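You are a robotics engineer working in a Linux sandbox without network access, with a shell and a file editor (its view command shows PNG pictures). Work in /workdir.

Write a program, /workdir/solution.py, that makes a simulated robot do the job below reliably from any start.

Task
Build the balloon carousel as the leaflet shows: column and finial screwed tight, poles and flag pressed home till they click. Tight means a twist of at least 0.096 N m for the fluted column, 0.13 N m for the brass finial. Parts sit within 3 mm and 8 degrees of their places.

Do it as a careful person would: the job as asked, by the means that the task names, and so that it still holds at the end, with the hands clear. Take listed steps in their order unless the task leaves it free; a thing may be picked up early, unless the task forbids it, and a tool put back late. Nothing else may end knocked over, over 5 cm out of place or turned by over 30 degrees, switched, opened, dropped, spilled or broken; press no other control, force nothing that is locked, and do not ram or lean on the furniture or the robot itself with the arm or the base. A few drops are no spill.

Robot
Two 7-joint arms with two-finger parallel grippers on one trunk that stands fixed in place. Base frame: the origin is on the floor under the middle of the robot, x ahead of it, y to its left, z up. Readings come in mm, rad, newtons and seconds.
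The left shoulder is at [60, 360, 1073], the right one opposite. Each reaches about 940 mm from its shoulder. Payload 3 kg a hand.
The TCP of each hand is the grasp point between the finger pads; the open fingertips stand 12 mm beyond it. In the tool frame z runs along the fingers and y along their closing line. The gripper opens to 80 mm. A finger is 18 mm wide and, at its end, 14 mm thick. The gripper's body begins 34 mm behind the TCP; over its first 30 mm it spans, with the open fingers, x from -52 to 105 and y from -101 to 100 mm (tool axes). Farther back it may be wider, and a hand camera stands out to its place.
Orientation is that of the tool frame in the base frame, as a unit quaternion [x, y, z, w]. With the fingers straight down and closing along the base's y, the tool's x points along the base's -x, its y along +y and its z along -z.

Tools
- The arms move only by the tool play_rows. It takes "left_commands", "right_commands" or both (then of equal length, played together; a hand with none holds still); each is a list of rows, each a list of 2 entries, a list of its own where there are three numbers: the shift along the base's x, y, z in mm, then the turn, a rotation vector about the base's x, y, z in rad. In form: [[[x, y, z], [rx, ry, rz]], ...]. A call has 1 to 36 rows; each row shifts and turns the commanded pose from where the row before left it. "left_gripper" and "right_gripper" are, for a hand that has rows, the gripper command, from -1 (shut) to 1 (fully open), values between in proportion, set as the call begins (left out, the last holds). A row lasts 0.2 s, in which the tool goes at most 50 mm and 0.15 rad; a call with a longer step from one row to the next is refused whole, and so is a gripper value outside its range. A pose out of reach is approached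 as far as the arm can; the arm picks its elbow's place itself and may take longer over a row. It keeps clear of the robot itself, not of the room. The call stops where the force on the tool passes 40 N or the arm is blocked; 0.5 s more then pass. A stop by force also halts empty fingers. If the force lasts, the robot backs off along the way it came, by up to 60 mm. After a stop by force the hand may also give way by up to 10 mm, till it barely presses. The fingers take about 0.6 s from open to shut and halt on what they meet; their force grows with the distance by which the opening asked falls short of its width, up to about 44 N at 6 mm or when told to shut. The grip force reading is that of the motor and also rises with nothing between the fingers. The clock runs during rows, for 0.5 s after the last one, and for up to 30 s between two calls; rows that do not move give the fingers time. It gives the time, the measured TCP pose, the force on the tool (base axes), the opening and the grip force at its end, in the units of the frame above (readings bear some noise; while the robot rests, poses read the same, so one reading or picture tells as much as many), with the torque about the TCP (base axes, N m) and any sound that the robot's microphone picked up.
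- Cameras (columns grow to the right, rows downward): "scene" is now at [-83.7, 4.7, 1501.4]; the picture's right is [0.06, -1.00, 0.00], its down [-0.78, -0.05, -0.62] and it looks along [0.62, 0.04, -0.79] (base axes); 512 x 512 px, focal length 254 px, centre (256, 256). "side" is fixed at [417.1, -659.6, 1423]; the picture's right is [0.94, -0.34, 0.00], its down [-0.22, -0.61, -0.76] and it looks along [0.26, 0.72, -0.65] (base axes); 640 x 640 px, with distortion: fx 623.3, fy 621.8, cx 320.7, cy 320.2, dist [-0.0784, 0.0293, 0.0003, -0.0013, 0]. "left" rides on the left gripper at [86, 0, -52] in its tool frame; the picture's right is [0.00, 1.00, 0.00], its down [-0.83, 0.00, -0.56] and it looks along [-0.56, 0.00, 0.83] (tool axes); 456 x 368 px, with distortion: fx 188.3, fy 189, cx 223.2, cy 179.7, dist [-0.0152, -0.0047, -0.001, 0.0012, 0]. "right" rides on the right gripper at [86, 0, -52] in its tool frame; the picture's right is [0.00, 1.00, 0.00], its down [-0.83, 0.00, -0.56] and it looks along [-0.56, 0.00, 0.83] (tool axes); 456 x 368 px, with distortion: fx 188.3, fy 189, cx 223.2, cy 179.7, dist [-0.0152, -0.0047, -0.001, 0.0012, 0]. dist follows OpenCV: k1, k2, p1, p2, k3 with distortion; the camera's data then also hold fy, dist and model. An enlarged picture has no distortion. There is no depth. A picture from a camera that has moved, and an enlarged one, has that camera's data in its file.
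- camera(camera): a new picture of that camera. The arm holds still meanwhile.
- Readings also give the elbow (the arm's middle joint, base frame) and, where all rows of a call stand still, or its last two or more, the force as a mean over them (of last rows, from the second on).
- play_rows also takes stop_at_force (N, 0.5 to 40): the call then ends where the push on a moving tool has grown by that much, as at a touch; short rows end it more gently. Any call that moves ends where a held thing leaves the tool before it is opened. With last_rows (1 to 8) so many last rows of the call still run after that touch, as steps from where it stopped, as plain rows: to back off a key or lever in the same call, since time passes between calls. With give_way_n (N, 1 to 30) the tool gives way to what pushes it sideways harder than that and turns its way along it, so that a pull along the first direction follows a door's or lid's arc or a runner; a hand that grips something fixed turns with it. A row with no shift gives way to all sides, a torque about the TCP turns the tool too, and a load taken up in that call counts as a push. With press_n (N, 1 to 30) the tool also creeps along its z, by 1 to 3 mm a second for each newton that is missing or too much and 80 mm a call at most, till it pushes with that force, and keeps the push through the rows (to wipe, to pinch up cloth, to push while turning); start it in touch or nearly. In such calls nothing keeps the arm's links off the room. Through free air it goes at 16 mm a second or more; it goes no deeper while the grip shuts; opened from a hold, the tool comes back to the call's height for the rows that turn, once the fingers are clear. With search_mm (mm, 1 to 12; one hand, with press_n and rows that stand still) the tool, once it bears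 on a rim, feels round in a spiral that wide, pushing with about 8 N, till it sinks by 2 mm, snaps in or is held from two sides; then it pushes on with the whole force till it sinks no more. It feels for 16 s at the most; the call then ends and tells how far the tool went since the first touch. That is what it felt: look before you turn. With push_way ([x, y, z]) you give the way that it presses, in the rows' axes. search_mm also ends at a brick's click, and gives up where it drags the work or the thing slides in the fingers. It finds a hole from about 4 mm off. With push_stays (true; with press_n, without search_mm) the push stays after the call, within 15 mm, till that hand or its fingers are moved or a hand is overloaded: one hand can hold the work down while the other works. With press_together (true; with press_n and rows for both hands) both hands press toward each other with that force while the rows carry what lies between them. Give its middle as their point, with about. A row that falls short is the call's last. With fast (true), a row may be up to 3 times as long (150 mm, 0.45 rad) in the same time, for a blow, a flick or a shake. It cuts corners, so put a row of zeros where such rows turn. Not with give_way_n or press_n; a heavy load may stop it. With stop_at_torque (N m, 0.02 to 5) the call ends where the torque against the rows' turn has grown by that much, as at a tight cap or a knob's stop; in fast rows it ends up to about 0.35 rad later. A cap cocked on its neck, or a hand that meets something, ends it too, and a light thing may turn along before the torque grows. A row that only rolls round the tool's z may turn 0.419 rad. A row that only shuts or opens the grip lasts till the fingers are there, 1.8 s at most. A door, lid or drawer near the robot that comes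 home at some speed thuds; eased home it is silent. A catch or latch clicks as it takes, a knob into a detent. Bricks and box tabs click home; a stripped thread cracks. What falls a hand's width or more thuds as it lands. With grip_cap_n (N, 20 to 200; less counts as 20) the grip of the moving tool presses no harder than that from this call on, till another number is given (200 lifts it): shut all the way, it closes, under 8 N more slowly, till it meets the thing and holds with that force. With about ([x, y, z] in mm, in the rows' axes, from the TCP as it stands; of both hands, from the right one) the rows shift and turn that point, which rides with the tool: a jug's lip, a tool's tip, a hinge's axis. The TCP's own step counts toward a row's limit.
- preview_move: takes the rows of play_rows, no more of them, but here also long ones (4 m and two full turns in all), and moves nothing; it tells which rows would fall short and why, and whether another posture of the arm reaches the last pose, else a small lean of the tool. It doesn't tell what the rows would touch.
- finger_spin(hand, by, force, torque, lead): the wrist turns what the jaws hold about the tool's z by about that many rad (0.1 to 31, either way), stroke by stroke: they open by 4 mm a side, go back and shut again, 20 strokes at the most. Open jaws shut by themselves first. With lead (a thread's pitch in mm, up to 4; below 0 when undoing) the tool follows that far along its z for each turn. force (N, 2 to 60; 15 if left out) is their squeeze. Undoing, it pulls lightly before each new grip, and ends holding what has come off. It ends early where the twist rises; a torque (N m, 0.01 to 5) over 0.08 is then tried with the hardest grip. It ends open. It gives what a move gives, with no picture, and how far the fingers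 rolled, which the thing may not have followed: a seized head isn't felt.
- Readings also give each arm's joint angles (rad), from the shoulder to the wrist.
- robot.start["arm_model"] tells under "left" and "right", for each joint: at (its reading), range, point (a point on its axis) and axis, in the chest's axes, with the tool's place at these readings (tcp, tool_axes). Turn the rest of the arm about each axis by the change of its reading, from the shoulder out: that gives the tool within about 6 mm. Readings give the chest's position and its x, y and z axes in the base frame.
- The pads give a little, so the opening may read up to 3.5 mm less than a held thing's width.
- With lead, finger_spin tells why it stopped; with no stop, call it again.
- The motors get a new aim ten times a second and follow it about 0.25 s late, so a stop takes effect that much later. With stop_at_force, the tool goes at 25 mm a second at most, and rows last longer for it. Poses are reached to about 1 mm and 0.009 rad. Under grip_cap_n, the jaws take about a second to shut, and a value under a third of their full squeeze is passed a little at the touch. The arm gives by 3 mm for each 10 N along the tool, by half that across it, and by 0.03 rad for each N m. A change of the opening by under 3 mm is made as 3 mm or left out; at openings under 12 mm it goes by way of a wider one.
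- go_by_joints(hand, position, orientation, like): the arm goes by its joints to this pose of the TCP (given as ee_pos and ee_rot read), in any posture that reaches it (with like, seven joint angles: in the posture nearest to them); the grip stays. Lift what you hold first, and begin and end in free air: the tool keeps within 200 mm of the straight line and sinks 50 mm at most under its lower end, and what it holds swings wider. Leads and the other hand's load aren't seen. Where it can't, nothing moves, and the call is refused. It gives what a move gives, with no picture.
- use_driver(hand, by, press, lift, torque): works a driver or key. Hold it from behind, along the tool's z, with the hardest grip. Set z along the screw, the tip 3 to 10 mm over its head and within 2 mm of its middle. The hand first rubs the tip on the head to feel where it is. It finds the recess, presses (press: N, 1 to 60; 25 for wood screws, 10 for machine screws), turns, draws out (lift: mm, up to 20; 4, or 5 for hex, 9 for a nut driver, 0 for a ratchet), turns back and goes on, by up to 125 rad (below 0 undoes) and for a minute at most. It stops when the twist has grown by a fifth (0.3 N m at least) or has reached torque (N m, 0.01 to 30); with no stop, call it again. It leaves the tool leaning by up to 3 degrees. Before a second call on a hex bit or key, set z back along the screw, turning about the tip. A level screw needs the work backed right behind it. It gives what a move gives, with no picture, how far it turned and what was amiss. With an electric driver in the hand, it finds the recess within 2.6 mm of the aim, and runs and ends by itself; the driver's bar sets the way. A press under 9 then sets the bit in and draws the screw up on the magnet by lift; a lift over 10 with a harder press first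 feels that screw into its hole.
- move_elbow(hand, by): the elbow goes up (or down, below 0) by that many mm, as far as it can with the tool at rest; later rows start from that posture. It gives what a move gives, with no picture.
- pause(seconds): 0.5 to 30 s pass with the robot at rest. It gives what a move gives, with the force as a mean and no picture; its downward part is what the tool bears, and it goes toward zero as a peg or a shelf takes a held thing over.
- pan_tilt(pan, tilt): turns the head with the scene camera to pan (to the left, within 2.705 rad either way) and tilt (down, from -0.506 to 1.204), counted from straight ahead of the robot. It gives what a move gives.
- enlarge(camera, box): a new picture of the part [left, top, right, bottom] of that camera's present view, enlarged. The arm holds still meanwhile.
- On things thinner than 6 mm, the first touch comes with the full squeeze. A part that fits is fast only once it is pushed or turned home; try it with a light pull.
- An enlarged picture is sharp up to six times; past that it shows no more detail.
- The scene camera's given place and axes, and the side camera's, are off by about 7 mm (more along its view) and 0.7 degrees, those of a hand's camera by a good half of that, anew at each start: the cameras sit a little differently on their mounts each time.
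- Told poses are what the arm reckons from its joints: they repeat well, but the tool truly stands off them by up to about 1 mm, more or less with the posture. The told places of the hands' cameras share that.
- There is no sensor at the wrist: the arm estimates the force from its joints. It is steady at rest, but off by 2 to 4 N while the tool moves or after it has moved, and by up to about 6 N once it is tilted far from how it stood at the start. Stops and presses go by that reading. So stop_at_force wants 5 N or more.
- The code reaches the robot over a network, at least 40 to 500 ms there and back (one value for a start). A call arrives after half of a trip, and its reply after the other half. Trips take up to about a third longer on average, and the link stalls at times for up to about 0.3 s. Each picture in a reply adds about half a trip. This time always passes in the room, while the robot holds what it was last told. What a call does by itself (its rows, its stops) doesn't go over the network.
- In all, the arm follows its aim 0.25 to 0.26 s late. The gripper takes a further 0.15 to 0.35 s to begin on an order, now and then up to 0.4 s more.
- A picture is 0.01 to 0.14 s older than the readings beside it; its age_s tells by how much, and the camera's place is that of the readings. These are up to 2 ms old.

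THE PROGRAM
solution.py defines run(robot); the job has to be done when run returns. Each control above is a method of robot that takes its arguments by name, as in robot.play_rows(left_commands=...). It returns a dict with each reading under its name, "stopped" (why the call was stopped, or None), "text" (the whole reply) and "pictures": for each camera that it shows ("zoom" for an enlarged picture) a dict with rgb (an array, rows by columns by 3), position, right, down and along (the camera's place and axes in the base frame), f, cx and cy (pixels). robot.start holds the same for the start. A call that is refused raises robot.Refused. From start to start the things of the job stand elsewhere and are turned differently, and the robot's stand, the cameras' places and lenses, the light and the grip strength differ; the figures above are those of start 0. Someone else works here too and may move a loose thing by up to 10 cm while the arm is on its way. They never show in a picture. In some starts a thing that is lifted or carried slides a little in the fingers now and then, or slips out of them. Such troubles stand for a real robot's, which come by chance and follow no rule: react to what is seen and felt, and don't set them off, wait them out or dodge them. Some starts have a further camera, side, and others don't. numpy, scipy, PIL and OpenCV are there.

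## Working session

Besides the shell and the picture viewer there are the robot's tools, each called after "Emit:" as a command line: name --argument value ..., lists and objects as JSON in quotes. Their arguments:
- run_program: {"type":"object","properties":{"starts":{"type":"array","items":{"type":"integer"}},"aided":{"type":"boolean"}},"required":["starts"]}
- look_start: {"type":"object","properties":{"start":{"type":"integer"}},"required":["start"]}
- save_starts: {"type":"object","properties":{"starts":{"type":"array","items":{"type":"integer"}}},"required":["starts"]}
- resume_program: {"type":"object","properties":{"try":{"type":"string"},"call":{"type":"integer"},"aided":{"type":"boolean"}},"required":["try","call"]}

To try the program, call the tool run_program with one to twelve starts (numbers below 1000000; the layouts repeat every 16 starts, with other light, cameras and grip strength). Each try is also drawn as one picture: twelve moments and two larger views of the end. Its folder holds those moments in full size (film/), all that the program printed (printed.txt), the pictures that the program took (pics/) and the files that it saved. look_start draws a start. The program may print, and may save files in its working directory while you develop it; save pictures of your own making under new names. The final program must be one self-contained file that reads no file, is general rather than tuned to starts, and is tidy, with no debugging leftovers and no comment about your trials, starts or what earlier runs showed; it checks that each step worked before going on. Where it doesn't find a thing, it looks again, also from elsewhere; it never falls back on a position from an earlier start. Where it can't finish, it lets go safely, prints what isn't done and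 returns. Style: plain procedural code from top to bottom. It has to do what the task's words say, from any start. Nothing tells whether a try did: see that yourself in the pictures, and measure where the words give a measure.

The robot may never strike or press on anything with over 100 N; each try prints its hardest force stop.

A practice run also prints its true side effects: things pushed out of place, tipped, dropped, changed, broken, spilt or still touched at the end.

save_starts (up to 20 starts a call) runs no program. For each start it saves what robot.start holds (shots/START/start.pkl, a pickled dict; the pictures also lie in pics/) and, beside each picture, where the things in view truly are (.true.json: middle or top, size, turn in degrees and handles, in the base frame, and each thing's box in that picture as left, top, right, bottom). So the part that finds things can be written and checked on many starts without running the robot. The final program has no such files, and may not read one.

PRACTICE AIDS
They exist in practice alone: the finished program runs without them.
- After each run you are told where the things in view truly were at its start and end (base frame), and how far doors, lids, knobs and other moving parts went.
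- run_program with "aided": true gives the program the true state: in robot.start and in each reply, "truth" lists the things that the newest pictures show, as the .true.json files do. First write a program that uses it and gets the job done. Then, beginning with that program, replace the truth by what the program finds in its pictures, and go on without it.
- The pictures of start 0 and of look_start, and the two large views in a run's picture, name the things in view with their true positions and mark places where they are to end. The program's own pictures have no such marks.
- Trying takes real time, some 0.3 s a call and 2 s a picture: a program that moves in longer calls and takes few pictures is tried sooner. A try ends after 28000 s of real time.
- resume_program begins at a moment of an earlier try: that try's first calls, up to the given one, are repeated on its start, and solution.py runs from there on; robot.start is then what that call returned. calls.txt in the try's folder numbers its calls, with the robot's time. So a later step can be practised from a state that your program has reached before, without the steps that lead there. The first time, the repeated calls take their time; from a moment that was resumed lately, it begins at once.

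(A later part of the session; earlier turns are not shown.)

```bash
cd /workdir && ls -la . src dev && wc -l src/*.py && cat src/a_head.py src/b_parts.py
```

```text
.:
total 36
drwxr-xr-x  8 agent agent 4096 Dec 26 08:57 .
drwxr-xr-x 22 root  root  4096 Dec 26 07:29 ..
drwxr-xr-x  2 agent agent 4096 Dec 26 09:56 dev
drwxr-xr-x  2 agent agent 4096 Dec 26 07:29 pics
drwxr-xr-x 46 agent agent 4096 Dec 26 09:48 runs
drwxr-xr-x 18 agent agent 4096 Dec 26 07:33 shots
-rw-r--r--  1 agent agent  494 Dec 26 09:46 solution.py
drwxr-xr-x  2 agent agent 4096 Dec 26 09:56 src
drwxr-xr-x  3 agent agent 4096 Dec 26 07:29 start0

dev:
total 104
drwxr-xr-x 2 agent agent 4096 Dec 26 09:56 .
drwxr-xr-x 8 agent agent 4096 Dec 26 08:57 ..
-rw-r--r-- 1 agent agent  253 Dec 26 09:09 build.py
-rw-r--r-- 1 agent agent 2692 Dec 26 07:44 cal1.py
-rw-r--r-- 1 agent agent 1181 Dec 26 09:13 data.py
-rw-r--r-- 1 agent agent  394 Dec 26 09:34 ed.py
-rw-r--r-- 1 agent agent 1332 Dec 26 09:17 fake.py
-rw-r--r-- 1 agent agent 1805 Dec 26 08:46 kin0.py
-rw-r--r-- 1 agent agent 4011 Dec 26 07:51 lib0.py
-rw-r--r-- 1 agent agent  676 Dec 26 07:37 mont.py
-rw-r--r-- 1 agent agent  615 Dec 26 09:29 shape_init.py
-rw-r--r-- 1 agent agent 2893 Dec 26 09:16 t_bundle.py
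-rw-r--r-- 1 agent agent  949 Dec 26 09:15 t_cal.py
-rw-r--r-- 1 agent agent  447 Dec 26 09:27 t_close.py
-rw-r--r-- 1 agent agent  630 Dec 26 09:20 t_crop.py
-rw-r--r-- 1 agent agent 1184 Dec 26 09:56 t_find.py
-rw-r--r-- 1 agent agent  732 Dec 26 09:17 t_map.py
-rw-r--r-- 1 agent agent 1311 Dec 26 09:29 t_over.py
-rw-r--r-- 1 agent agent 1614 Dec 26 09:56 t_plan.py
-rw-r--r-- 1 agent agent  775 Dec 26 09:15 t_shape.py
-rw-r--r-- 1 agent agent 4325 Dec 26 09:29 t_shapefit.py
-rw-r--r-- 1 agent agent 2159 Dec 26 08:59 t_survey.py
-rw-r--r-- 1 agent agent 1538 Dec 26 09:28 vt.py
-rw-r--r-- 1 agent agent  927 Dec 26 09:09 x_cal.py
-rw-r--r-- 1 agent agent 2151 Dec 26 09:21 x_close.py

src:
total 96
drwxr-xr-x 2 agent agent  4096 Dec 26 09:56 .
drwxr-xr-x 8 agent agent  4096 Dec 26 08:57 ..
-rw-r--r-- 1 agent agent  3230 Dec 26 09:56 a_head.py
-rw-r--r-- 1 agent agent  6540 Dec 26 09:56 b_parts.py
-rw-r--r-- 1 agent agent 15025 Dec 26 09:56 c_vision.py
-rw-r--r-- 1 agent agent 13945 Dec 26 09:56 d_find.py
-rw-r--r-- 1 agent agent 14635 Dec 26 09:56 e_arms.py
-rw-r--r-- 1 agent agent  7203 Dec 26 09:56 f_look.py
-rw-r--r-- 1 agent agent 10884 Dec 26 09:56 g_take.py
-rw-r--r-- 1 agent agent  7277 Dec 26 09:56 h_build.py
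   99 src/a_head.py
  128 src/b_parts.py
  290 src/c_vision.py
  268 src/d_find.py
  290 src/e_arms.py
  162 src/f_look.py
  227 src/g_take.py
  155 src/h_build.py
 1619 total
"""Build the balloon carousel with two arms.

Lengths are in mm and angles in rad. A pose is a pair (place, axes), the axes
being the columns of a rotation matrix. A part's own frame has its origin at
its foot and its z along its axis.
"""
import cv2
import numpy as np
from scipy import ndimage
from scipy.optimize import least_squares
from scipy.spatial import cKDTree
from scipy.spatial.distance import cdist
from scipy.spatial.transform import Rotation
from scipy.stats import siegelslopes

HANDS = ("left", "right")
UP = np.array([0.0, 0.0, 1.0])
LEVEL = np.eye(3)
FINGERS_DOWN = np.diag([-1.0, 1.0, -1.0])
CAMERA_AT = np.array([86.3, 0.0, -52.0])
CAMERA_AXES = np.array([[0.0, -0.8269, -0.5623], [1.0, 0.0, 0.0], [0.0, -0.5623, 0.8269]])

state = {}  # the latest readings, and all that is known about the cameras and the room
arms = {}  # the joints of each arm
things = {}  # the poses of the parts by name, but for one that is in a hand
seats = {}  # the poses of the parts that are on the carousel, in the base's frame
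load = {}  # the part that is in a hand: its name, the hand, its pose in the tool frame and how it was taken


class Setback(Exception):
    """A step did not go as it should have."""


# ---------------------------------------------------------------- geometry

def turn(vector):
    """Rotation matrices of rotation vectors."""
    vector = np.asarray(vector, float)
    return Rotation.from_rotvec(vector.reshape(-1, 3)).as_matrix().reshape(vector.shape[:-1] + (3, 3))


def turn_vector(axes):
    """Rotation vectors of rotation matrices."""
    return Rotation.from_matrix(axes.reshape(-1, 3, 3)).as_rotvec().reshape(axes.shape[:-2] + (3,))


def about(axis, angle):
    """Rotation matrices about x, y or z (0, 1, 2)."""
    return turn(np.multiply.outer(angle, LEVEL[axis]))


def unit(vector):
    return vector / np.maximum(np.linalg.norm(vector, axis=-1, keepdims=True), 1e-9)


def place_points(pose, points):
    """Points given in a pose's frame, in the outer frame; the pose may be many poses."""
    return points @ np.swapaxes(pose[1], -1, -2) + pose[0][..., None, :]


def compose(outer, inner):
    return outer[0] + (outer[1] @ inner[0][..., None])[..., 0], outer[1] @ inner[1]


def invert(pose):
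    back = np.swapaxes(pose[1], -1, -2)
    return -(back @ pose[0][..., None])[..., 0], back


def raised(pose, height):
    return pose[0] + height * UP, pose[1]


def heading(axes):
    """The direction of a frame's x, seen from above."""
    return np.arctan2(axes[..., 1, 0], axes[..., 0, 0])


def tilt(axes):
    """The angle between a frame's z and the vertical."""
    return np.arccos(np.clip(axes[..., 2, 2], -1, 1))


def wrap(angle, period=2 * np.pi):
    return (angle + period / 2) % period - period / 2


def ring(radius, height, count, centre=(0, 0)):
    angle = (np.arange(count) + 0.5) * 2 * np.pi / count
    return np.stack([centre[0] + radius * np.cos(angle), centre[1] + radius * np.sin(angle),
                     np.full(count, float(height))], 1)


def on_axis(low, high, count):
    return np.outer(np.linspace(low, high, count), UP)


def grid(*ranges):
    return np.stack(np.meshgrid(*ranges, indexing="ij"), -1).reshape(-1, len(ranges)).astype(float)


# ---------------------------------------------------------------- the parts

BASE_TOP = 42.0
SOCKETS = np.array([[46.0, 0, 0], [0, 46.0, 0], [-46.0, 0, 0], [0, -46.0, 0]])
PENNANT = np.array([[1.2, 0, 23.0], [20.0, 0, 29.0], [1.2, 0, 35.0]])
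BULB = np.concatenate([ring(9, 27, 6), ring(11, 35, 8), ring(7, 42, 6), ring(5, 34, 5)])

# profile: the outline as (radius, height, whether that corner shows as a line)
# circles: lines on flat faces as (x, y, height, radius, the way the face looks)
# marks:   (colour, points that show it, the share of them that should)
# key:     the middle and the radius of the patch that shows the first mark's colour
SHAPES = {
    "base": dict(
        profile=[(0, 0, 0), (55, 0, 0), (55, 3.5, 0), (67.8, 3.5, 0), (67.8, 8, 0), (62, 8, 0), (62, 30, 0),
                 (66.4, 30, 0), (66.5, 42, 1), (4, 42, 0), (4, 52.8, 0), (2.8, 54, 0), (0, 54, 0)],
        circles=[(x, y, 42.4, r, 1) for x, y, _ in SOCKETS for r in (7.5, 3.2)],
        marks=[("mahogany", np.concatenate([ring(26, 42, 12), ring(59, 42, 16)]), 0.6),
               ("brass", np.concatenate([ring(5.4, 42.4, 4, at) for at in SOCKETS]), 0.5)],
        key=((0, 0, 42), 55)),
    "column": dict(
        profile=[(0, 0, 0), (11.7, 0, 0), (11.8, 3.3, 0), (12.3, 3.3, 1), (12.3, 5.6, 1), (11.8, 5.6, 0),
                 (11.8, 96.4, 0), (12.3, 96.4, 1), (12.3, 98.6, 1), (11.8, 98.6, 0), (11.7, 101.2, 0), (2.7, 101.2, 1),
                 (2.7, 138, 0), (2, 139, 0), (0, 139, 0)],
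        circles=[],
        marks=[("brass", on_axis(108, 136, 8), 0.7), ("cream", on_axis(12, 75, 10), 0.7)],
        key=((0, 0, 120), 4)),
    "pole": dict(
        profile=[(0, 0, 0), (1.8, 0, 0), (2.9, 1.7, 0), (2.9, 11, 0), (6.1, 11, 0), (6.3, 28, 0), (5.3, 29.3, 0),
                 (2.9, 29.3, 0), (2.9, 119, 0), (1.3, 122, 0), (0, 122, 0)],
        circles=[],
        marks=[("brass", np.concatenate([ring(4, 16, 4), ring(4, 26, 4)]), 0.7), ("brass", on_axis(36, 75, 8), 0.7),
               ("brass", on_axis(80, 119, 8), 0.7)],
        key=((0, 0, 21), 6)),
    "balloon": dict(
        profile=[(0, 0, 0), (6.1, 0, 0), (7.7, 8, 1), (5.5, 8, 0), (5.6, 12.9, 1), (13.5, 26.8, 0), (15.2, 33.5, 0),
                 (14.6, 40.6, 0), (11.4, 46.5, 0), (3.4, 50, 0), (0, 50, 0)],
        circles=[(0, 0, 50, 3.4, 1), (0, 0, 0, 4.2, -1)],
        marks=[("own", BULB, 0.25), ("cream", BULB, 0.25), ("tinted", ring(4, 4, 6), 0.5)],
        key=((0, 0, 35), 12)),
    "canopy": dict(
        profile=[(0, 0, 0), (59.8, 0, 0), (59.7, 11.8, 1), (38, 12, 1), (11.7, 25, 1), (11.9, 37, 1), (11, 38, 0),
                 (0, 38, 0)],
        circles=[(x, y, 12.1, r, 1) for x, y, _ in SOCKETS for r in (7, 3.75)] + [(0, 0, 38, 3.55, 1)],
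        marks=[("red", ring(56, 12, 24), 0.7), ("cream", ring(30, 16, 23), 0.25),
               ("brass", np.concatenate([ring(5.5, 12, 4, at) for at in SOCKETS]), 0.4)],
        key=((0, 0, 12), 55)),
    "finial": dict(
        profile=[(0, 0, 0), (9.2, 0, 0), (12.1, 3, 0), (12.4, 12.5, 0), (11.4, 15.5, 0), (8.8, 19, 0), (6.2, 21, 0),
                 (2, 21, 0), (2, 27.7, 0), (1.4, 29, 0), (0, 29, 0)],
        circles=[(0, 0, 0, 3.6, -1)],
        marks=[("brass", np.concatenate([ring(9, 5, 6), ring(9, 13, 6), on_axis(8, 26, 4)]), 0.75)],
        key=((0, 0, 10), 10)),
    "flag": dict(
        profile=[(0, 0, 0), (6.4, 0, 1), (6.95, 10, 1), (2.8, 14.4, 0), (1.2, 14.6, 0), (1.1, 36, 0), (0, 36, 0)],
        circles=[(0, 0, 0, 3.3, -1)],
        marks=[("teal", np.array([[3, 0, 25], [3, 0, 33], [6, 0, 29], [10, 0, 29], [15, 0, 29.0]]), 0.4),
               ("cream", np.concatenate([ring(5, 2, 5), ring(5, 9, 5)]), 0.5), ("tinted", on_axis(17, 33, 6), 0.3)],
        key=((7.5, 0, 29), 4)),
}
LYING = dict(column=1.57, pole=1.6, balloon=1.35, finial=1.57, flag=1.68)  # a part's tilt when it has fallen over
COLOURS = ("red", "blue", "yellow", "green")
POLES = tuple(f"pole {number}" for number in (1, 2, 3, 4))
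BALLOONS = tuple(f"balloon {colour}" for colour in COLOURS)
SEARCH_ORDER = ("canopy", *BALLOONS, "column", *POLES, "finial", "flag")


def kind_of(name):
    return name.split()[0]


def length_of(kind):
    return SHAPES[kind]["profile"][-1][1]


def radius_of(kind):
    return max(corner[0] for corner in SHAPES[kind]["profile"])


def key_of(kind):
    return np.array(SHAPES[kind]["key"][0], float)


def marks_of(name):
    return [(colour.replace("own", name.split()[-1]), *rest) for colour, *rest in SHAPES[kind_of(name)]["marks"]]


def radius_at(kind, level):
    """A part's radius at levels along its axis; below zero beyond its ends."""
    radius, height, _ = np.array(SHAPES[kind]["profile"][1:-1], float).T
    return np.interp(level, height + 1e-6 * np.arange(len(height)), radius, left=-9, right=-9)


def lowest(kind, pose):
    """The height of a part's lowest point."""
    radius, height, _ = np.array(SHAPES[kind]["profile"], float).T
    lean = tilt(pose[1])[..., None]
    return pose[0][..., 2] + (height * np.cos(lean) - radius * np.sin(lean)).min(-1)


def make_balls(kind):
    """A part as balls (x, y, z, radius) in its own frame."""
    if kind in ("base", "canopy"):
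        levels = {"base": [(64, 4), (61, 20), (61, 38), (52, 38), (42, 38), (30, 38), (16, 38), (0.1, 50)],
                  "canopy": [(56, 4), (56, 8), (47, 8), (37, 9), (27, 13), (17, 18), (8, 27), (8, 34)]}[kind]
        centres = np.concatenate([ring(r, z, max(1, int(2 * np.pi * r / 7))) for r, z in levels])
        return np.column_stack([centres, np.full(len(centres), 4.0)])
    chain = {"column": [(z, 12) for z in range(12, 91, 6)] + [(z, 3) for z in range(103, 137, 3)],
             "pole": [(z, 3) for z in range(3, 120, 4)] + [(z, 6.5) for z in (17, 21, 25)],
             "balloon": [(7, 7), (15, 7), (24, 10.5), (34.5, 15.5)],
             "finial": [(10, 11), (27, 2)],
             "flag": [(7, 7)] + [(z, 1.5) for z in range(16, 36, 3)]}[kind]
    balls = [(0, 0, z, r) for z, r in chain]
    if kind in ("column", "finial"):
        for height in {"column": (3, 99), "finial": (5, 11)}[kind]:
            balls += [(*centre, 3) for centre in ring(9.2, height, 10)]
    if kind == "flag":
        balls += [(x, 0, z, 1.5) for x, z in ((5, 26), (5, 32), (9, 27), (9, 31), (13, 29), (18, 29))]
    return np.array(balls, float)


BALLS = {kind: make_balls(kind) for kind in SHAPES}


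def balls_at(kind, pose):
    centres = place_points(pose, BALLS[kind][:, :3])
    return np.concatenate([centres, np.broadcast_to(BALLS[kind][:, 3:], centres.shape[:-1] + (1,))], -1)
```

```bash
cd /workdir && cat src/e_arms.py src/f_look.py
```

```text
# ---------------------------------------------------------------- the arms

def other(hand):
    return HANDS[1 - HANDS.index(hand)]


def read_arms(start):
    chest = (np.array(start["chest position"]), np.array(start["chest axes"]).T)
    for hand in HANDS:
        model = {key: np.array(value, float) for key, value in start["arm_model"][hand].items()}
        arms[hand] = dict(at=model["at"], range=model["range"], point=place_points(chest, model["point"]),
                          axis=unit(model["axis"] @ chest[1].T),
                          tool=compose(chest, (model["tcp"], turn(turn_vector(model["tool_axes"].T)))))


def arm_chain(hand, joints):
    """For many sets of joint angles: the tool's poses, and a point on each joint's axis and that axis."""
    arm = arms[hand]
    link, points, axes = (np.zeros((len(joints), 3)), np.tile(LEVEL, (len(joints), 1, 1))), [], []
    for point, axis, angle in zip(arm["point"], arm["axis"], (joints - arm["at"]).T):
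        points.append(link[0] + link[1] @ point)
        axes.append(link[1] @ axis)
        turned = link[1] @ turn(np.outer(angle, axis))
        link = (points[-1] - turned @ point, turned)
    return compose(link, arm["tool"]), np.stack(points, 1), np.stack(axes, 1)


def solve_joints(hand, poses, joints):
    """Joint angles that reach the poses, sought from the given ones with the elbow's swivel kept; and which do."""
    low, high = arms[hand]["range"].T + [[0.08], [-0.08]]
    low[3] = 0.6
    joints, active = joints.copy(), np.arange(len(joints))
    for _ in range(25):
        tool, points, axes = arm_chain(hand, joints[active])
        miss = np.concatenate([(poses[0][active] - tool[0]) / 300,
                               turn_vector(poses[1][active] @ tool[1].transpose(0, 2, 1))], 1)
        slopes = np.concatenate([np.cross(axes, tool[0][:, None] - points) / 300, axes], 2)
        slopes[:, 2] = 0
        step = (slopes @ np.linalg.solve(slopes.transpose(0, 2, 1) @ slopes + 1e-3 * np.eye(6), miss[..., None]))[..., 0]
        joints[active] += step / np.maximum(1, np.abs(step[:, :6]).max(1, keepdims=True) / 0.4)
        joints[:, :6] = np.clip(joints[:, :6], low[:6], high[:6])
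        active = active[np.abs(miss).max(1) > 1e-3]
        if not len(active):
            break
    middle = (low[6] + high[6]) / 2
    joints[:, 6] = wrap(joints[:, 6] - middle) + middle
    reached = (joints[:, 6] > low[6]) & (joints[:, 6] < high[6])
    reached[active] = False
    return joints, reached


def arm_balls(tool, points, axes):
    """An arm from its shoulder to its flange as balls, for many postures."""
    shoulder, upper, elbow, wrist = (points[:, joint] for joint in (0, 2, 3, 5))
    hinge, side, fingers = axes[:, 3], axes[:, 5], tool[1][:, :, 2]
    back = axes[:, 4] * np.sign((axes[:, 4] * (elbow - wrist)).sum(1, keepdims=True))
    balls = [(shoulder + 0.7 * (upper - shoulder), 65), (elbow + 52 * hinge, 65), (elbow - 52 * hinge, 65),
             (wrist + 330 * back, 62), (wrist + 260 * back, 60), (wrist + 180 * back + 45 * side, 50),
             (wrist + 95 * back + 75 * side, 48), (wrist + 80 * side, 56), (wrist - 5 * side, 54),
             (tool[0] - 245 * fingers, 50), (tool[0] - 200 * fingers, 50), (tool[0] - 140 * fingers, 52)]
    return np.stack([np.column_stack([centre, np.full(len(centre), radius)]) for centre, radius in balls], 1)


def obstacles(hand, near, reach, skip):
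    """The loose and the fitted parts, the leaflets and the other arm as balls, as far as they are near some places."""
    balls = [state["sheet"]] + [balls_at(kind_of(name), pose) for name, pose in things.items() if name not in skip]
    if other(hand) not in skip:
        chain = arm_chain(other(hand), joints_of(other(hand))[None])
        gripper = place_points(chain[0], np.array([[0, -65, -65], [0, 0, -65], [0, 65, -65], [85, 0, -65], [0, 0, -15]]))
        balls += [arm_balls(*chain)[0] + [0, 0, 0, 15], np.column_stack([gripper[0], np.full(5, 68)])]
    balls = np.concatenate(balls)
    return balls[cKDTree(near.reshape(-1, 3)).query(balls[:, :3])[0] < reach + balls[:, 3]]


def ball_gap(balls, others):
    """For each set of balls, the least gap to other balls and to the wall."""
    gap = state["wall"] - (balls[..., 1] + balls[..., 3]).max(1)
    for ball in balls.transpose(1, 0, 2) if len(others) else ():
        gap = np.minimum(gap, (cdist(ball[:, :3], others[:, :3]) - others[:, 3]).min(1) - ball[:, 3])
    return gap


def hand_gap(hand, tool, opening, skip=()):
    """For many poses of the tool, the least gap between the hand and anything else."""
    boxes = hand_boxes(opening)
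    corners = place_points(tool, np.concatenate([grid(*zip(low, high)) for low, high in boxes]))
    over = corners[..., 2] - state["table"] - on_map(state["heights"], corners)
    gap = np.minimum(2 * over.min(1), state["wall"] - corners[..., 1].max(1))
    balls = obstacles(hand, tool[0], 185, skip).astype(np.float32)
    if len(balls):
        local = ((balls[:, :3] - tool[0][:, None]) @ tool[1]).astype(np.float32)
        for low, high in boxes.astype(np.float32):
            outside = local - np.clip(local, low, high)
            gap = np.minimum(gap, (np.sqrt(np.einsum("nmi,nmi->nm", outside, outside)) - balls[:, 3]).min(1))
    return gap


def arm_gap(hand, joints, skip=()):
    """For many postures, the least gap between the arm and anything else, less a margin."""
    balls = arm_balls(*arm_chain(hand, joints))
    over = (balls[..., 2] - balls[..., 3]).min(1) - state["table"] - 30
    return np.minimum(ball_gap(balls, obstacles(hand, balls[..., :3], 110, skip)), over) - 6


def load_gap(hand, tool):
    """For many poses of the tool, the least gap between the part that it holds and anything else."""
    balls = balls_at(kind_of(load["name"]), compose(tool, load["pose"]))
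    over = balls[..., 2] - balls[..., 3] - state["table"] - on_map(state["heights"], balls[..., :3])
    return np.minimum(ball_gap(balls, obstacles(hand, balls[..., :3], 50, [])), over.min(1))


def rank_postures(hand, tool, opening, skip=(), least=2.0):
    """For many poses of the tool, the best posture of the arm and its cost, which is infinite where there is none."""
    gap = hand_gap(hand, tool, opening, skip)
    shoulder = arms[hand]["point"][0]
    free = np.flatnonzero((gap > least) & (np.linalg.norm(tool[0] - shoulder, axis=1) < 1000))
    best, costs = np.zeros((len(gap), 7)), np.full(len(gap), np.inf)
    for swivel in (0.0, -0.5, 0.5, -1.0) if len(free) else ():
        seeds = np.tile([0, 0.5, swivel, 1.7, 0, 1.0, 0], (len(free), 1))
        bearing = np.arctan2(*(tool[0][free] - shoulder)[:, 1::-1].T)
        seeds[:, 0] = bearing * arms[hand]["axis"][0, 2] - 0.7 * swivel
        joints, reached = solve_joints(hand, (tool[0][free], tool[1][free]), seeds)
        room = np.minimum(arm_gap(hand, joints, skip), 40)
        slack = np.abs(joints[..., None] - arms[hand]["range"]).min((1, 2))
        cost = (0.3 * abs(swivel) + 5 / np.maximum(room, 0.1) + 5 / np.minimum(gap[free], 25)
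                + 3 * np.maximum(0.5 - slack, 0) + 3 * np.maximum(0.9 - joints[:, 3], 0)
                + 5 * np.maximum(0.4 - joints[:, 5], 0) + 0.3 * np.maximum(np.abs(joints[:, 4]) - 1, 0)
                + np.abs(joints - joints_of(hand)) @ [0, 0, 0.2, 0, 0, 0, 0.04])
        better = reached & (room > 0) & (cost < costs[free])
        best[free[better]], costs[free[better]] = joints[better], cost[better]
    return best, costs


def rank_descents(hand, tool, hover, opening, skip):
    """For many poses of the tool, the posture from which to come straight down on each, and its cost."""
    joints, costs = rank_postures(hand, tool, opening, skip)
    good = np.flatnonzero(np.isfinite(costs))
    if len(good):
        low, hover = (tool[0][good], tool[1][good]), np.broadcast_to(hover, costs.shape)[good, None]
        above, clear = solve_joints(hand, raised(low, hover), joints[good])
        clear &= (arm_gap(hand, above, skip) > 0) & (np.abs(above - joints[good]).max(1) < 0.8)
        for share in np.arange(1, 7) / 6:
            clear &= hand_gap(hand, raised(low, share * hover), opening, skip) > 2
        joints[good], costs[good[~clear]] = above, np.inf
    return joints, costs


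def cheapest(costs, count):
    return [choice for choice in np.argsort(costs)[:count] if np.isfinite(costs[choice])]


def between(start, end):
    """Postures on the straight way between two, at short steps."""
    return np.linspace(start, end, 2 + int(np.abs((end - start) * [1, 1, 1, 1, 0.5, 0.5, 0.3]).max() / 0.012))


def route(hand, goal):
    """Postures that lead up, across and down again to a goal without touching anything; None if there are none."""
    def gaps(joints):
        tool = arm_chain(hand, joints)[0]
        gap = np.minimum(hand_gap(hand, tool, opening_of(hand)), arm_gap(hand, joints) + 12)
        return np.minimum(gap, load_gap(hand, tool)) if holds(hand) else gap

    lifts = np.array([0, 20, 45, 75, 110, 150, 200, 260])
    ladders = []
    for end in (joints_of(hand), goal):
        ends = np.tile(end, (len(lifts), 1))
        place, axes = arm_chain(hand, ends)[0]
        inward = unit((arms[hand]["point"][0] - place) * [1, 1, 0]) * np.maximum(lifts - 110, 0)[:, None] * 0.5
        rungs = solve_joints(hand, (place + np.outer(lifts, UP) + inward, axes), ends)[0]
        rungs[:, 6] = end[6] + wrap(rungs[:, 6] - end[6])
        gap = gaps(rungs)
        usable = np.logical_and.accumulate(gap > min(gap[0] - 3, 5))
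        ladders.append([(lift, rung) for lift, rung, good in zip(lifts, rungs, usable) if good])
    ways = sorted(((up + down + 500 * bend, start, end, bend) for up, start in ladders[0] for down, end in ladders[1]
                   for bend in (0, 0.2)), key=lambda way: way[0])
    for margin in (18, 8, 3):
        for _, start, end, bend in ways:
            way = [start, (start + end) / 2 + bend * np.eye(7)[0], end] if bend else [start, end]
            path = np.concatenate([between(*leg) for leg in zip(way, way[1:])])[::2]
            place = arm_chain(hand, path)[0][0]
            high = np.linalg.norm((place[0] - place[-1])[:2]) < 70 or place[:, 2].min() > state["table"] + 185
            if (high or holds(hand) or margin < 8) and gaps(path[::5]).min() > margin and gaps(path).min() > margin:
                return [joints_of(hand), *way, goal]
    return None


# ---------------------------------------------------------------- moving

STILL = [[0.0, 0.0, 0.0], [0.0, 0.0, 0.0]]


def note(reply):
    state["reading"] = reply
    return reply


def tool_pose(hand):
    reading = state["reading"]
    return np.array(reading[f"{hand}_ee_pos"]), Rotation.from_quat(reading[f"{hand}_ee_rot"]).as_matrix()


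def joints_of(hand):
    return np.array(state["reading"][f"{hand}_joint angles"])


def opening_of(hand):
    return state["reading"][f"{hand}_opening"]


def holds(hand):
    return load.get("hand") == hand


def play(robot, hand, rows, **options):
    return note(robot.play_rows(**{f"{hand}_commands": np.asarray(rows, float).tolist()}, **options))


def grip(robot, hand, opening, **options):
    """Drive the jaws to an opening, and tell the one that they come to."""
    play(robot, hand, [STILL], **{f"{hand}_gripper": float(np.clip(opening / 40 - 1, -1, 1))}, **options)
    return opening_of(hand)


def shift(robot, hand, way, swing=(0, 0, 0), step=20, **options):
    """Shift and turn the tool along a straight line."""
    count = int(np.clip(np.ceil(max(np.linalg.norm(way) / step, np.linalg.norm(swing) / 0.12)), 1, 36))
    return play(robot, hand, [[np.divide(way, count), np.divide(swing, count)]] * count, **options)


def move(robot, hand, pose, **options):
    place, axes = tool_pose(hand)
    return shift(robot, hand, pose[0] - place, turn_vector(pose[1] @ axes.T), **options)


def go_by_joints(robot, hand, joints):
    place, axes = arm_chain(hand, joints[None])[0]
    return note(robot.go_by_joints(hand=hand, position=place[0].tolist(), like=joints.tolist(),
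                                   orientation=Rotation.from_matrix(axes[0]).as_quat().tolist()))


def sweep(robot, hand, start, end):
    """Follow the straight way between two postures gently, by rows."""
    place, axes = arm_chain(hand, between(start, end))[0]
    steps = np.maximum(np.linalg.norm(np.diff(place, axis=0), axis=1) / 30,
                       np.linalg.norm(turn_vector(axes[1:] @ axes[:-1].transpose(0, 2, 1)), axis=1) / 0.1)
    gone = np.r_[0, np.cumsum(steps)]
    picks = np.minimum(np.searchsorted(gone, np.linspace(0, gone[-1], 2 + int(gone[-1]))[1:]), len(gone) - 1)
    now = tool_pose(hand)
    place, axes = np.concatenate([[now[0]], place[picks]]), np.concatenate([[now[1]], axes[picks]])
    return play(robot, hand, np.stack([np.diff(place, axis=0), turn_vector(axes[1:] @ axes[:-1].transpose(0, 2, 1))], 1))


def travel(robot, hand, goal):
    """Take an arm to a posture; tells whether there was a way."""
    way = route(hand, goal) or []
    for leg, (start, end) in enumerate(zip(way, way[1:])):
        gentle = holds(hand) or leg in (0, len(way) - 2)
        size = np.abs(end - start) * ([1.2, 1.2, 1.2, 1.2, 1.2, 1.2, 0.8] if gentle else [1, 1, 1, 1, 0.6, 0.6, 0.3])
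        stops = np.linspace(start, end, 2 + int(size.max()))
        for first, last in zip(stops, stops[1:]) if size.max() > 0.002 else ():
            reply = sweep(robot, hand, first, last) if gentle else go_by_joints(robot, hand, last)
            if not reply["stopped"] and np.abs(joints_of(hand) - last).max() > 0.15:
                reply = go_by_joints(robot, hand, last)
            if reply["stopped"]:
                raise Setback(reply["stopped"])
    return bool(way)


def reach_one(robot, hand, tool, extra=0.0):
    """Bring a hand to the handiest of many poses; tells whether it can reach one."""
    joints, costs = rank_postures(hand, tool, opening_of(hand), least=8)
    return any(travel(robot, hand, joints[choice]) for choice in cheapest(costs + extra, 8))


def park(robot, hand):
    """Take an arm back from the table, out of the other one's way."""
    places = grid([400, 460, 520, 580], [160, 210, 260, 320, 380], [1160])
    extra = (places[:, 0] - 1.5 * places[:, 1]) / 150
    places[:, 1] *= np.sign(arms[hand]["point"][0, 1])
    if tool_pose(hand)[0][2] < 1150:
        reach_one(robot, hand, (places, np.tile(FINGERS_DOWN, (len(places), 1, 1))), extra)


def take_turn(robot, hand):
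    """Give a hand the room to itself, and reckon heights as its arm does."""
    park(robot, other(hand))
    state["table"] = state["levels"].get(hand, state["table"])


# ---------------------------------------------------------------- looking

# the hand, its place, and how far to the left (in pixels) its pictures are aimed
VIEWPOINTS = (("right", (580, -300, 1080), 0), ("right", (620, -110, 1080), -20),
              ("left", (600, 170, 1080), 55), ("left", (620, 20, 1080), 25))
ZOOM_HEIGHT = 373 / 456


def enlarge(robot, hand, centre, half):
    """An enlarged view from a hand's camera, of a box given by its middle and half its width."""
    frame = np.array(state["lens"][hand]["rgb"].shape[1::-1])
    half = np.minimum(np.array([half, half * ZOOM_HEIGHT]), frame / 2)
    centre = np.clip(centre, half, frame - half)
    reply = robot.enlarge(camera=hand, box=[int(edge) for edge in (*(centre - half), *(centre + half))])
    return make_view(hand, reply["pictures"]["zoom"], opening_of(hand))


def snap(robot, hand, points, margin):
    """An enlarged view that shows some points with a margin round them."""
    lens = state["lens"][hand]
    wide = dict(hand=hand, told=compose(tool_pose(hand), (CAMERA_AT, CAMERA_AXES)), f=lens["f"],
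                centre=np.array([lens["cx"], lens["cy"]]))
    pixels, depth = project(wide, points)
    margin = margin * lens["f"] / depth[:, None]
    low, high = (pixels - margin).min(0), (pixels + margin).max(0)
    return enlarge(robot, hand, (low + high) / 2, max(34, *((high - low) / [2.2, 2.2 * ZOOM_HEIGHT])))


def snap_part(robot, hand, name, pose, margin):
    balls = balls_at(kind_of(name), pose)
    return snap(robot, hand, balls[:, :3], balls[:, 3:] + margin)


def aim_camera(robot, hand, point, distance, bearing, lean):
    """Point a hand's camera at a place, from about the given tool heading and lean of the view."""
    off = grid(np.arange(-3, 4) * 0.25, [-0.4, -0.2, 0, 0.2, 0.4], [0, 35, 80])
    axes = about(2, bearing + off[:, 0]) @ about(1, np.arcsin(-CAMERA_AXES[0, 2]) - lean - off[:, 1]) @ FINGERS_DOWN
    eye = point - (axes @ CAMERA_AXES[:, 2]) * (distance + off[:, 2:])
    return reach_one(robot, hand, (eye - axes @ CAMERA_AT, axes), np.abs(off) @ [2, 2, 0.015])


def survey(robot, attempt):
    """Pictures of the whole table from four places, which differ from one attempt to the next."""
    views = []
    for hand, place, aside in VIEWPOINTS:
        if not holds(hand):
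            take_turn(robot, hand)
            grip(robot, hand, 80)
            steps = (np.arange(3) + attempt) % 3
            places = place + np.outer(steps, [20, -35 * np.sign(place[1]), 0])
            if reach_one(robot, hand, (places, np.tile(FINGERS_DOWN, (3, 1, 1))), np.arange(3)):
                middle = state["lens"][hand]["cx"] + aside
                views += [enlarge(robot, hand, (middle + column, row), 70) for row in (110, 205) for column in (-66, 66)]
    return views


def scan(robot, place, bearing):
    """Pictures of the table round a place, from close by."""
    hand = "left" if place[1] > 0 else "right"
    take_turn(robot, hand)
    if not aim_camera(robot, hand, place, 320, bearing, 0.4):
        return []
    middle = np.array([state["lens"][hand]["cx"], state["lens"][hand]["cy"]])
    return [enlarge(robot, hand, middle + tile, 62) for tile in grid([-58, 58], [-52, 40])]


def circle_base(robot):
    """Pictures of the base from several sides, by both hands."""
    views = []
    for hand, side in (("left", 1), ("right", -1)):
        take_turn(robot, hand)
        for bearing, lean in ((0.9, 0.6), (-0.3, 0.85), (-1.4, 0.5), (-2.6, 0.45), (-3.3, 0.1)):
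            if aim_camera(robot, hand, things["base"][0] + 40 * UP, 240, side * bearing, lean):
                views.append(snap_part(robot, hand, "base", things["base"], 16))
    return views


def set_base(pose):
    """Note the base's pose; the parts on it go along."""
    things["base"] = pose
    things.update({name: compose(pose, seat) for name, seat in seats.items()})


def find_base(views):
    """Find the base anew; of its four like headings it is given the one nearest to the last."""
    last = things.get("base")
    if last:
        pose, sure = settle_pose(views, "base", last)
        if sure > 0.45:
            return set_base(pose)
    for name in seats:
        things.pop(name)
    heights = np.arange(640, 860, 15) if not state["table"] else [state["table"] + BASE_TOP]
    pose, sure = search(views, "base", grid(np.arange(500, 950, 8), np.arange(-400, 450, 8), heights))
    if last:
        pose = (pose[0], about(2, wrap(heading(pose[1]) - heading(last[1]), np.pi / 2)) @ last[1]) if sure > 0.25 else last
    if pose:
        set_base(pose)
    if sure <= 0.25:
        raise Setback("the base is not to be seen")


def settle_in(robot, attempt):
    """Learn the room and the hands' cameras, and find the base. Returns pictures of the whole table."""
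    views = survey(robot, attempt)
    state["white"] = {hand: balance_white([view for view in views if view["hand"] == hand]) for hand in HANDS}
    things.clear()
    find_base(views)
    state["table"] = things["base"][0][2]
    map_room(views)
    state["heights"] = np.full(state["heights"].shape, 160.0)
    around = circle_base(robot)
    bases = {hand: calibrate(around + views, hand) for hand in HANDS}
    state["levels"] = {hand: base[0][2] for hand, base in bases.items()}
    set_base(((bases["left"][0] + bases["right"][0]) / 2, bases["left"][1]))
    state["table"] = things["base"][0][2]
    map_room(views)
    return views


def take_stock(robot, attempt):
    """Find the base and the loose parts afresh; those that don't show are sought from closer by."""
    if state["levels"]:
        views = survey(robot, attempt)
        find_base(views)
    else:
        views = settle_in(robot, attempt)
    if load:
        return
    loose = [name for name in SEARCH_ORDER if name not in seats]
    for name in loose:
        things.pop(name, None)
    places = grid([620, 820], np.linspace(-380, state["wall"] - 120, 4), [state["table"]])
    places = places[np.argsort(np.linalg.norm(places - state.get("lost_at", places[-1]), axis=1))]
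    for count, place in enumerate([None, *places]):
        if place is not None:
            views += scan(robot, place, (attempt + count) % 3 - 1.0)
        map_table(views)
        for name in loose:
            if name not in things:
                pose, sure = search(views, name, spots_for(name))
                if sure > 0.38:
                    things[name] = pose
        if all(name in things for name in loose):
            break
    map_table(views)


def begin(robot):
    """Forget all, and take the room to be tight until it has been seen."""
    for record in (state, things, seats, load):
        record.clear()
    note(robot.start)
    read_arms(robot.start)
    blank = np.zeros((len(MAP_X), len(MAP_Y)))
    balls = arm_balls(*arm_chain("left", joints_of("left")[None]))[0]
    state.update(offset={hand: np.zeros(6) for hand in HANDS}, lens=robot.start["pictures"], table=0.0, levels={},
                 boards=blank, around_boards=blank, heights=blank, back=np.full(len(MAP_Y), MAP_X[-1]),
                 sheet=np.zeros((0, 4)), wall=(balls[:, 1] + balls[:, 3]).max() + 12, dice=np.random.default_rng(0),
                 doubt=0.0)
```

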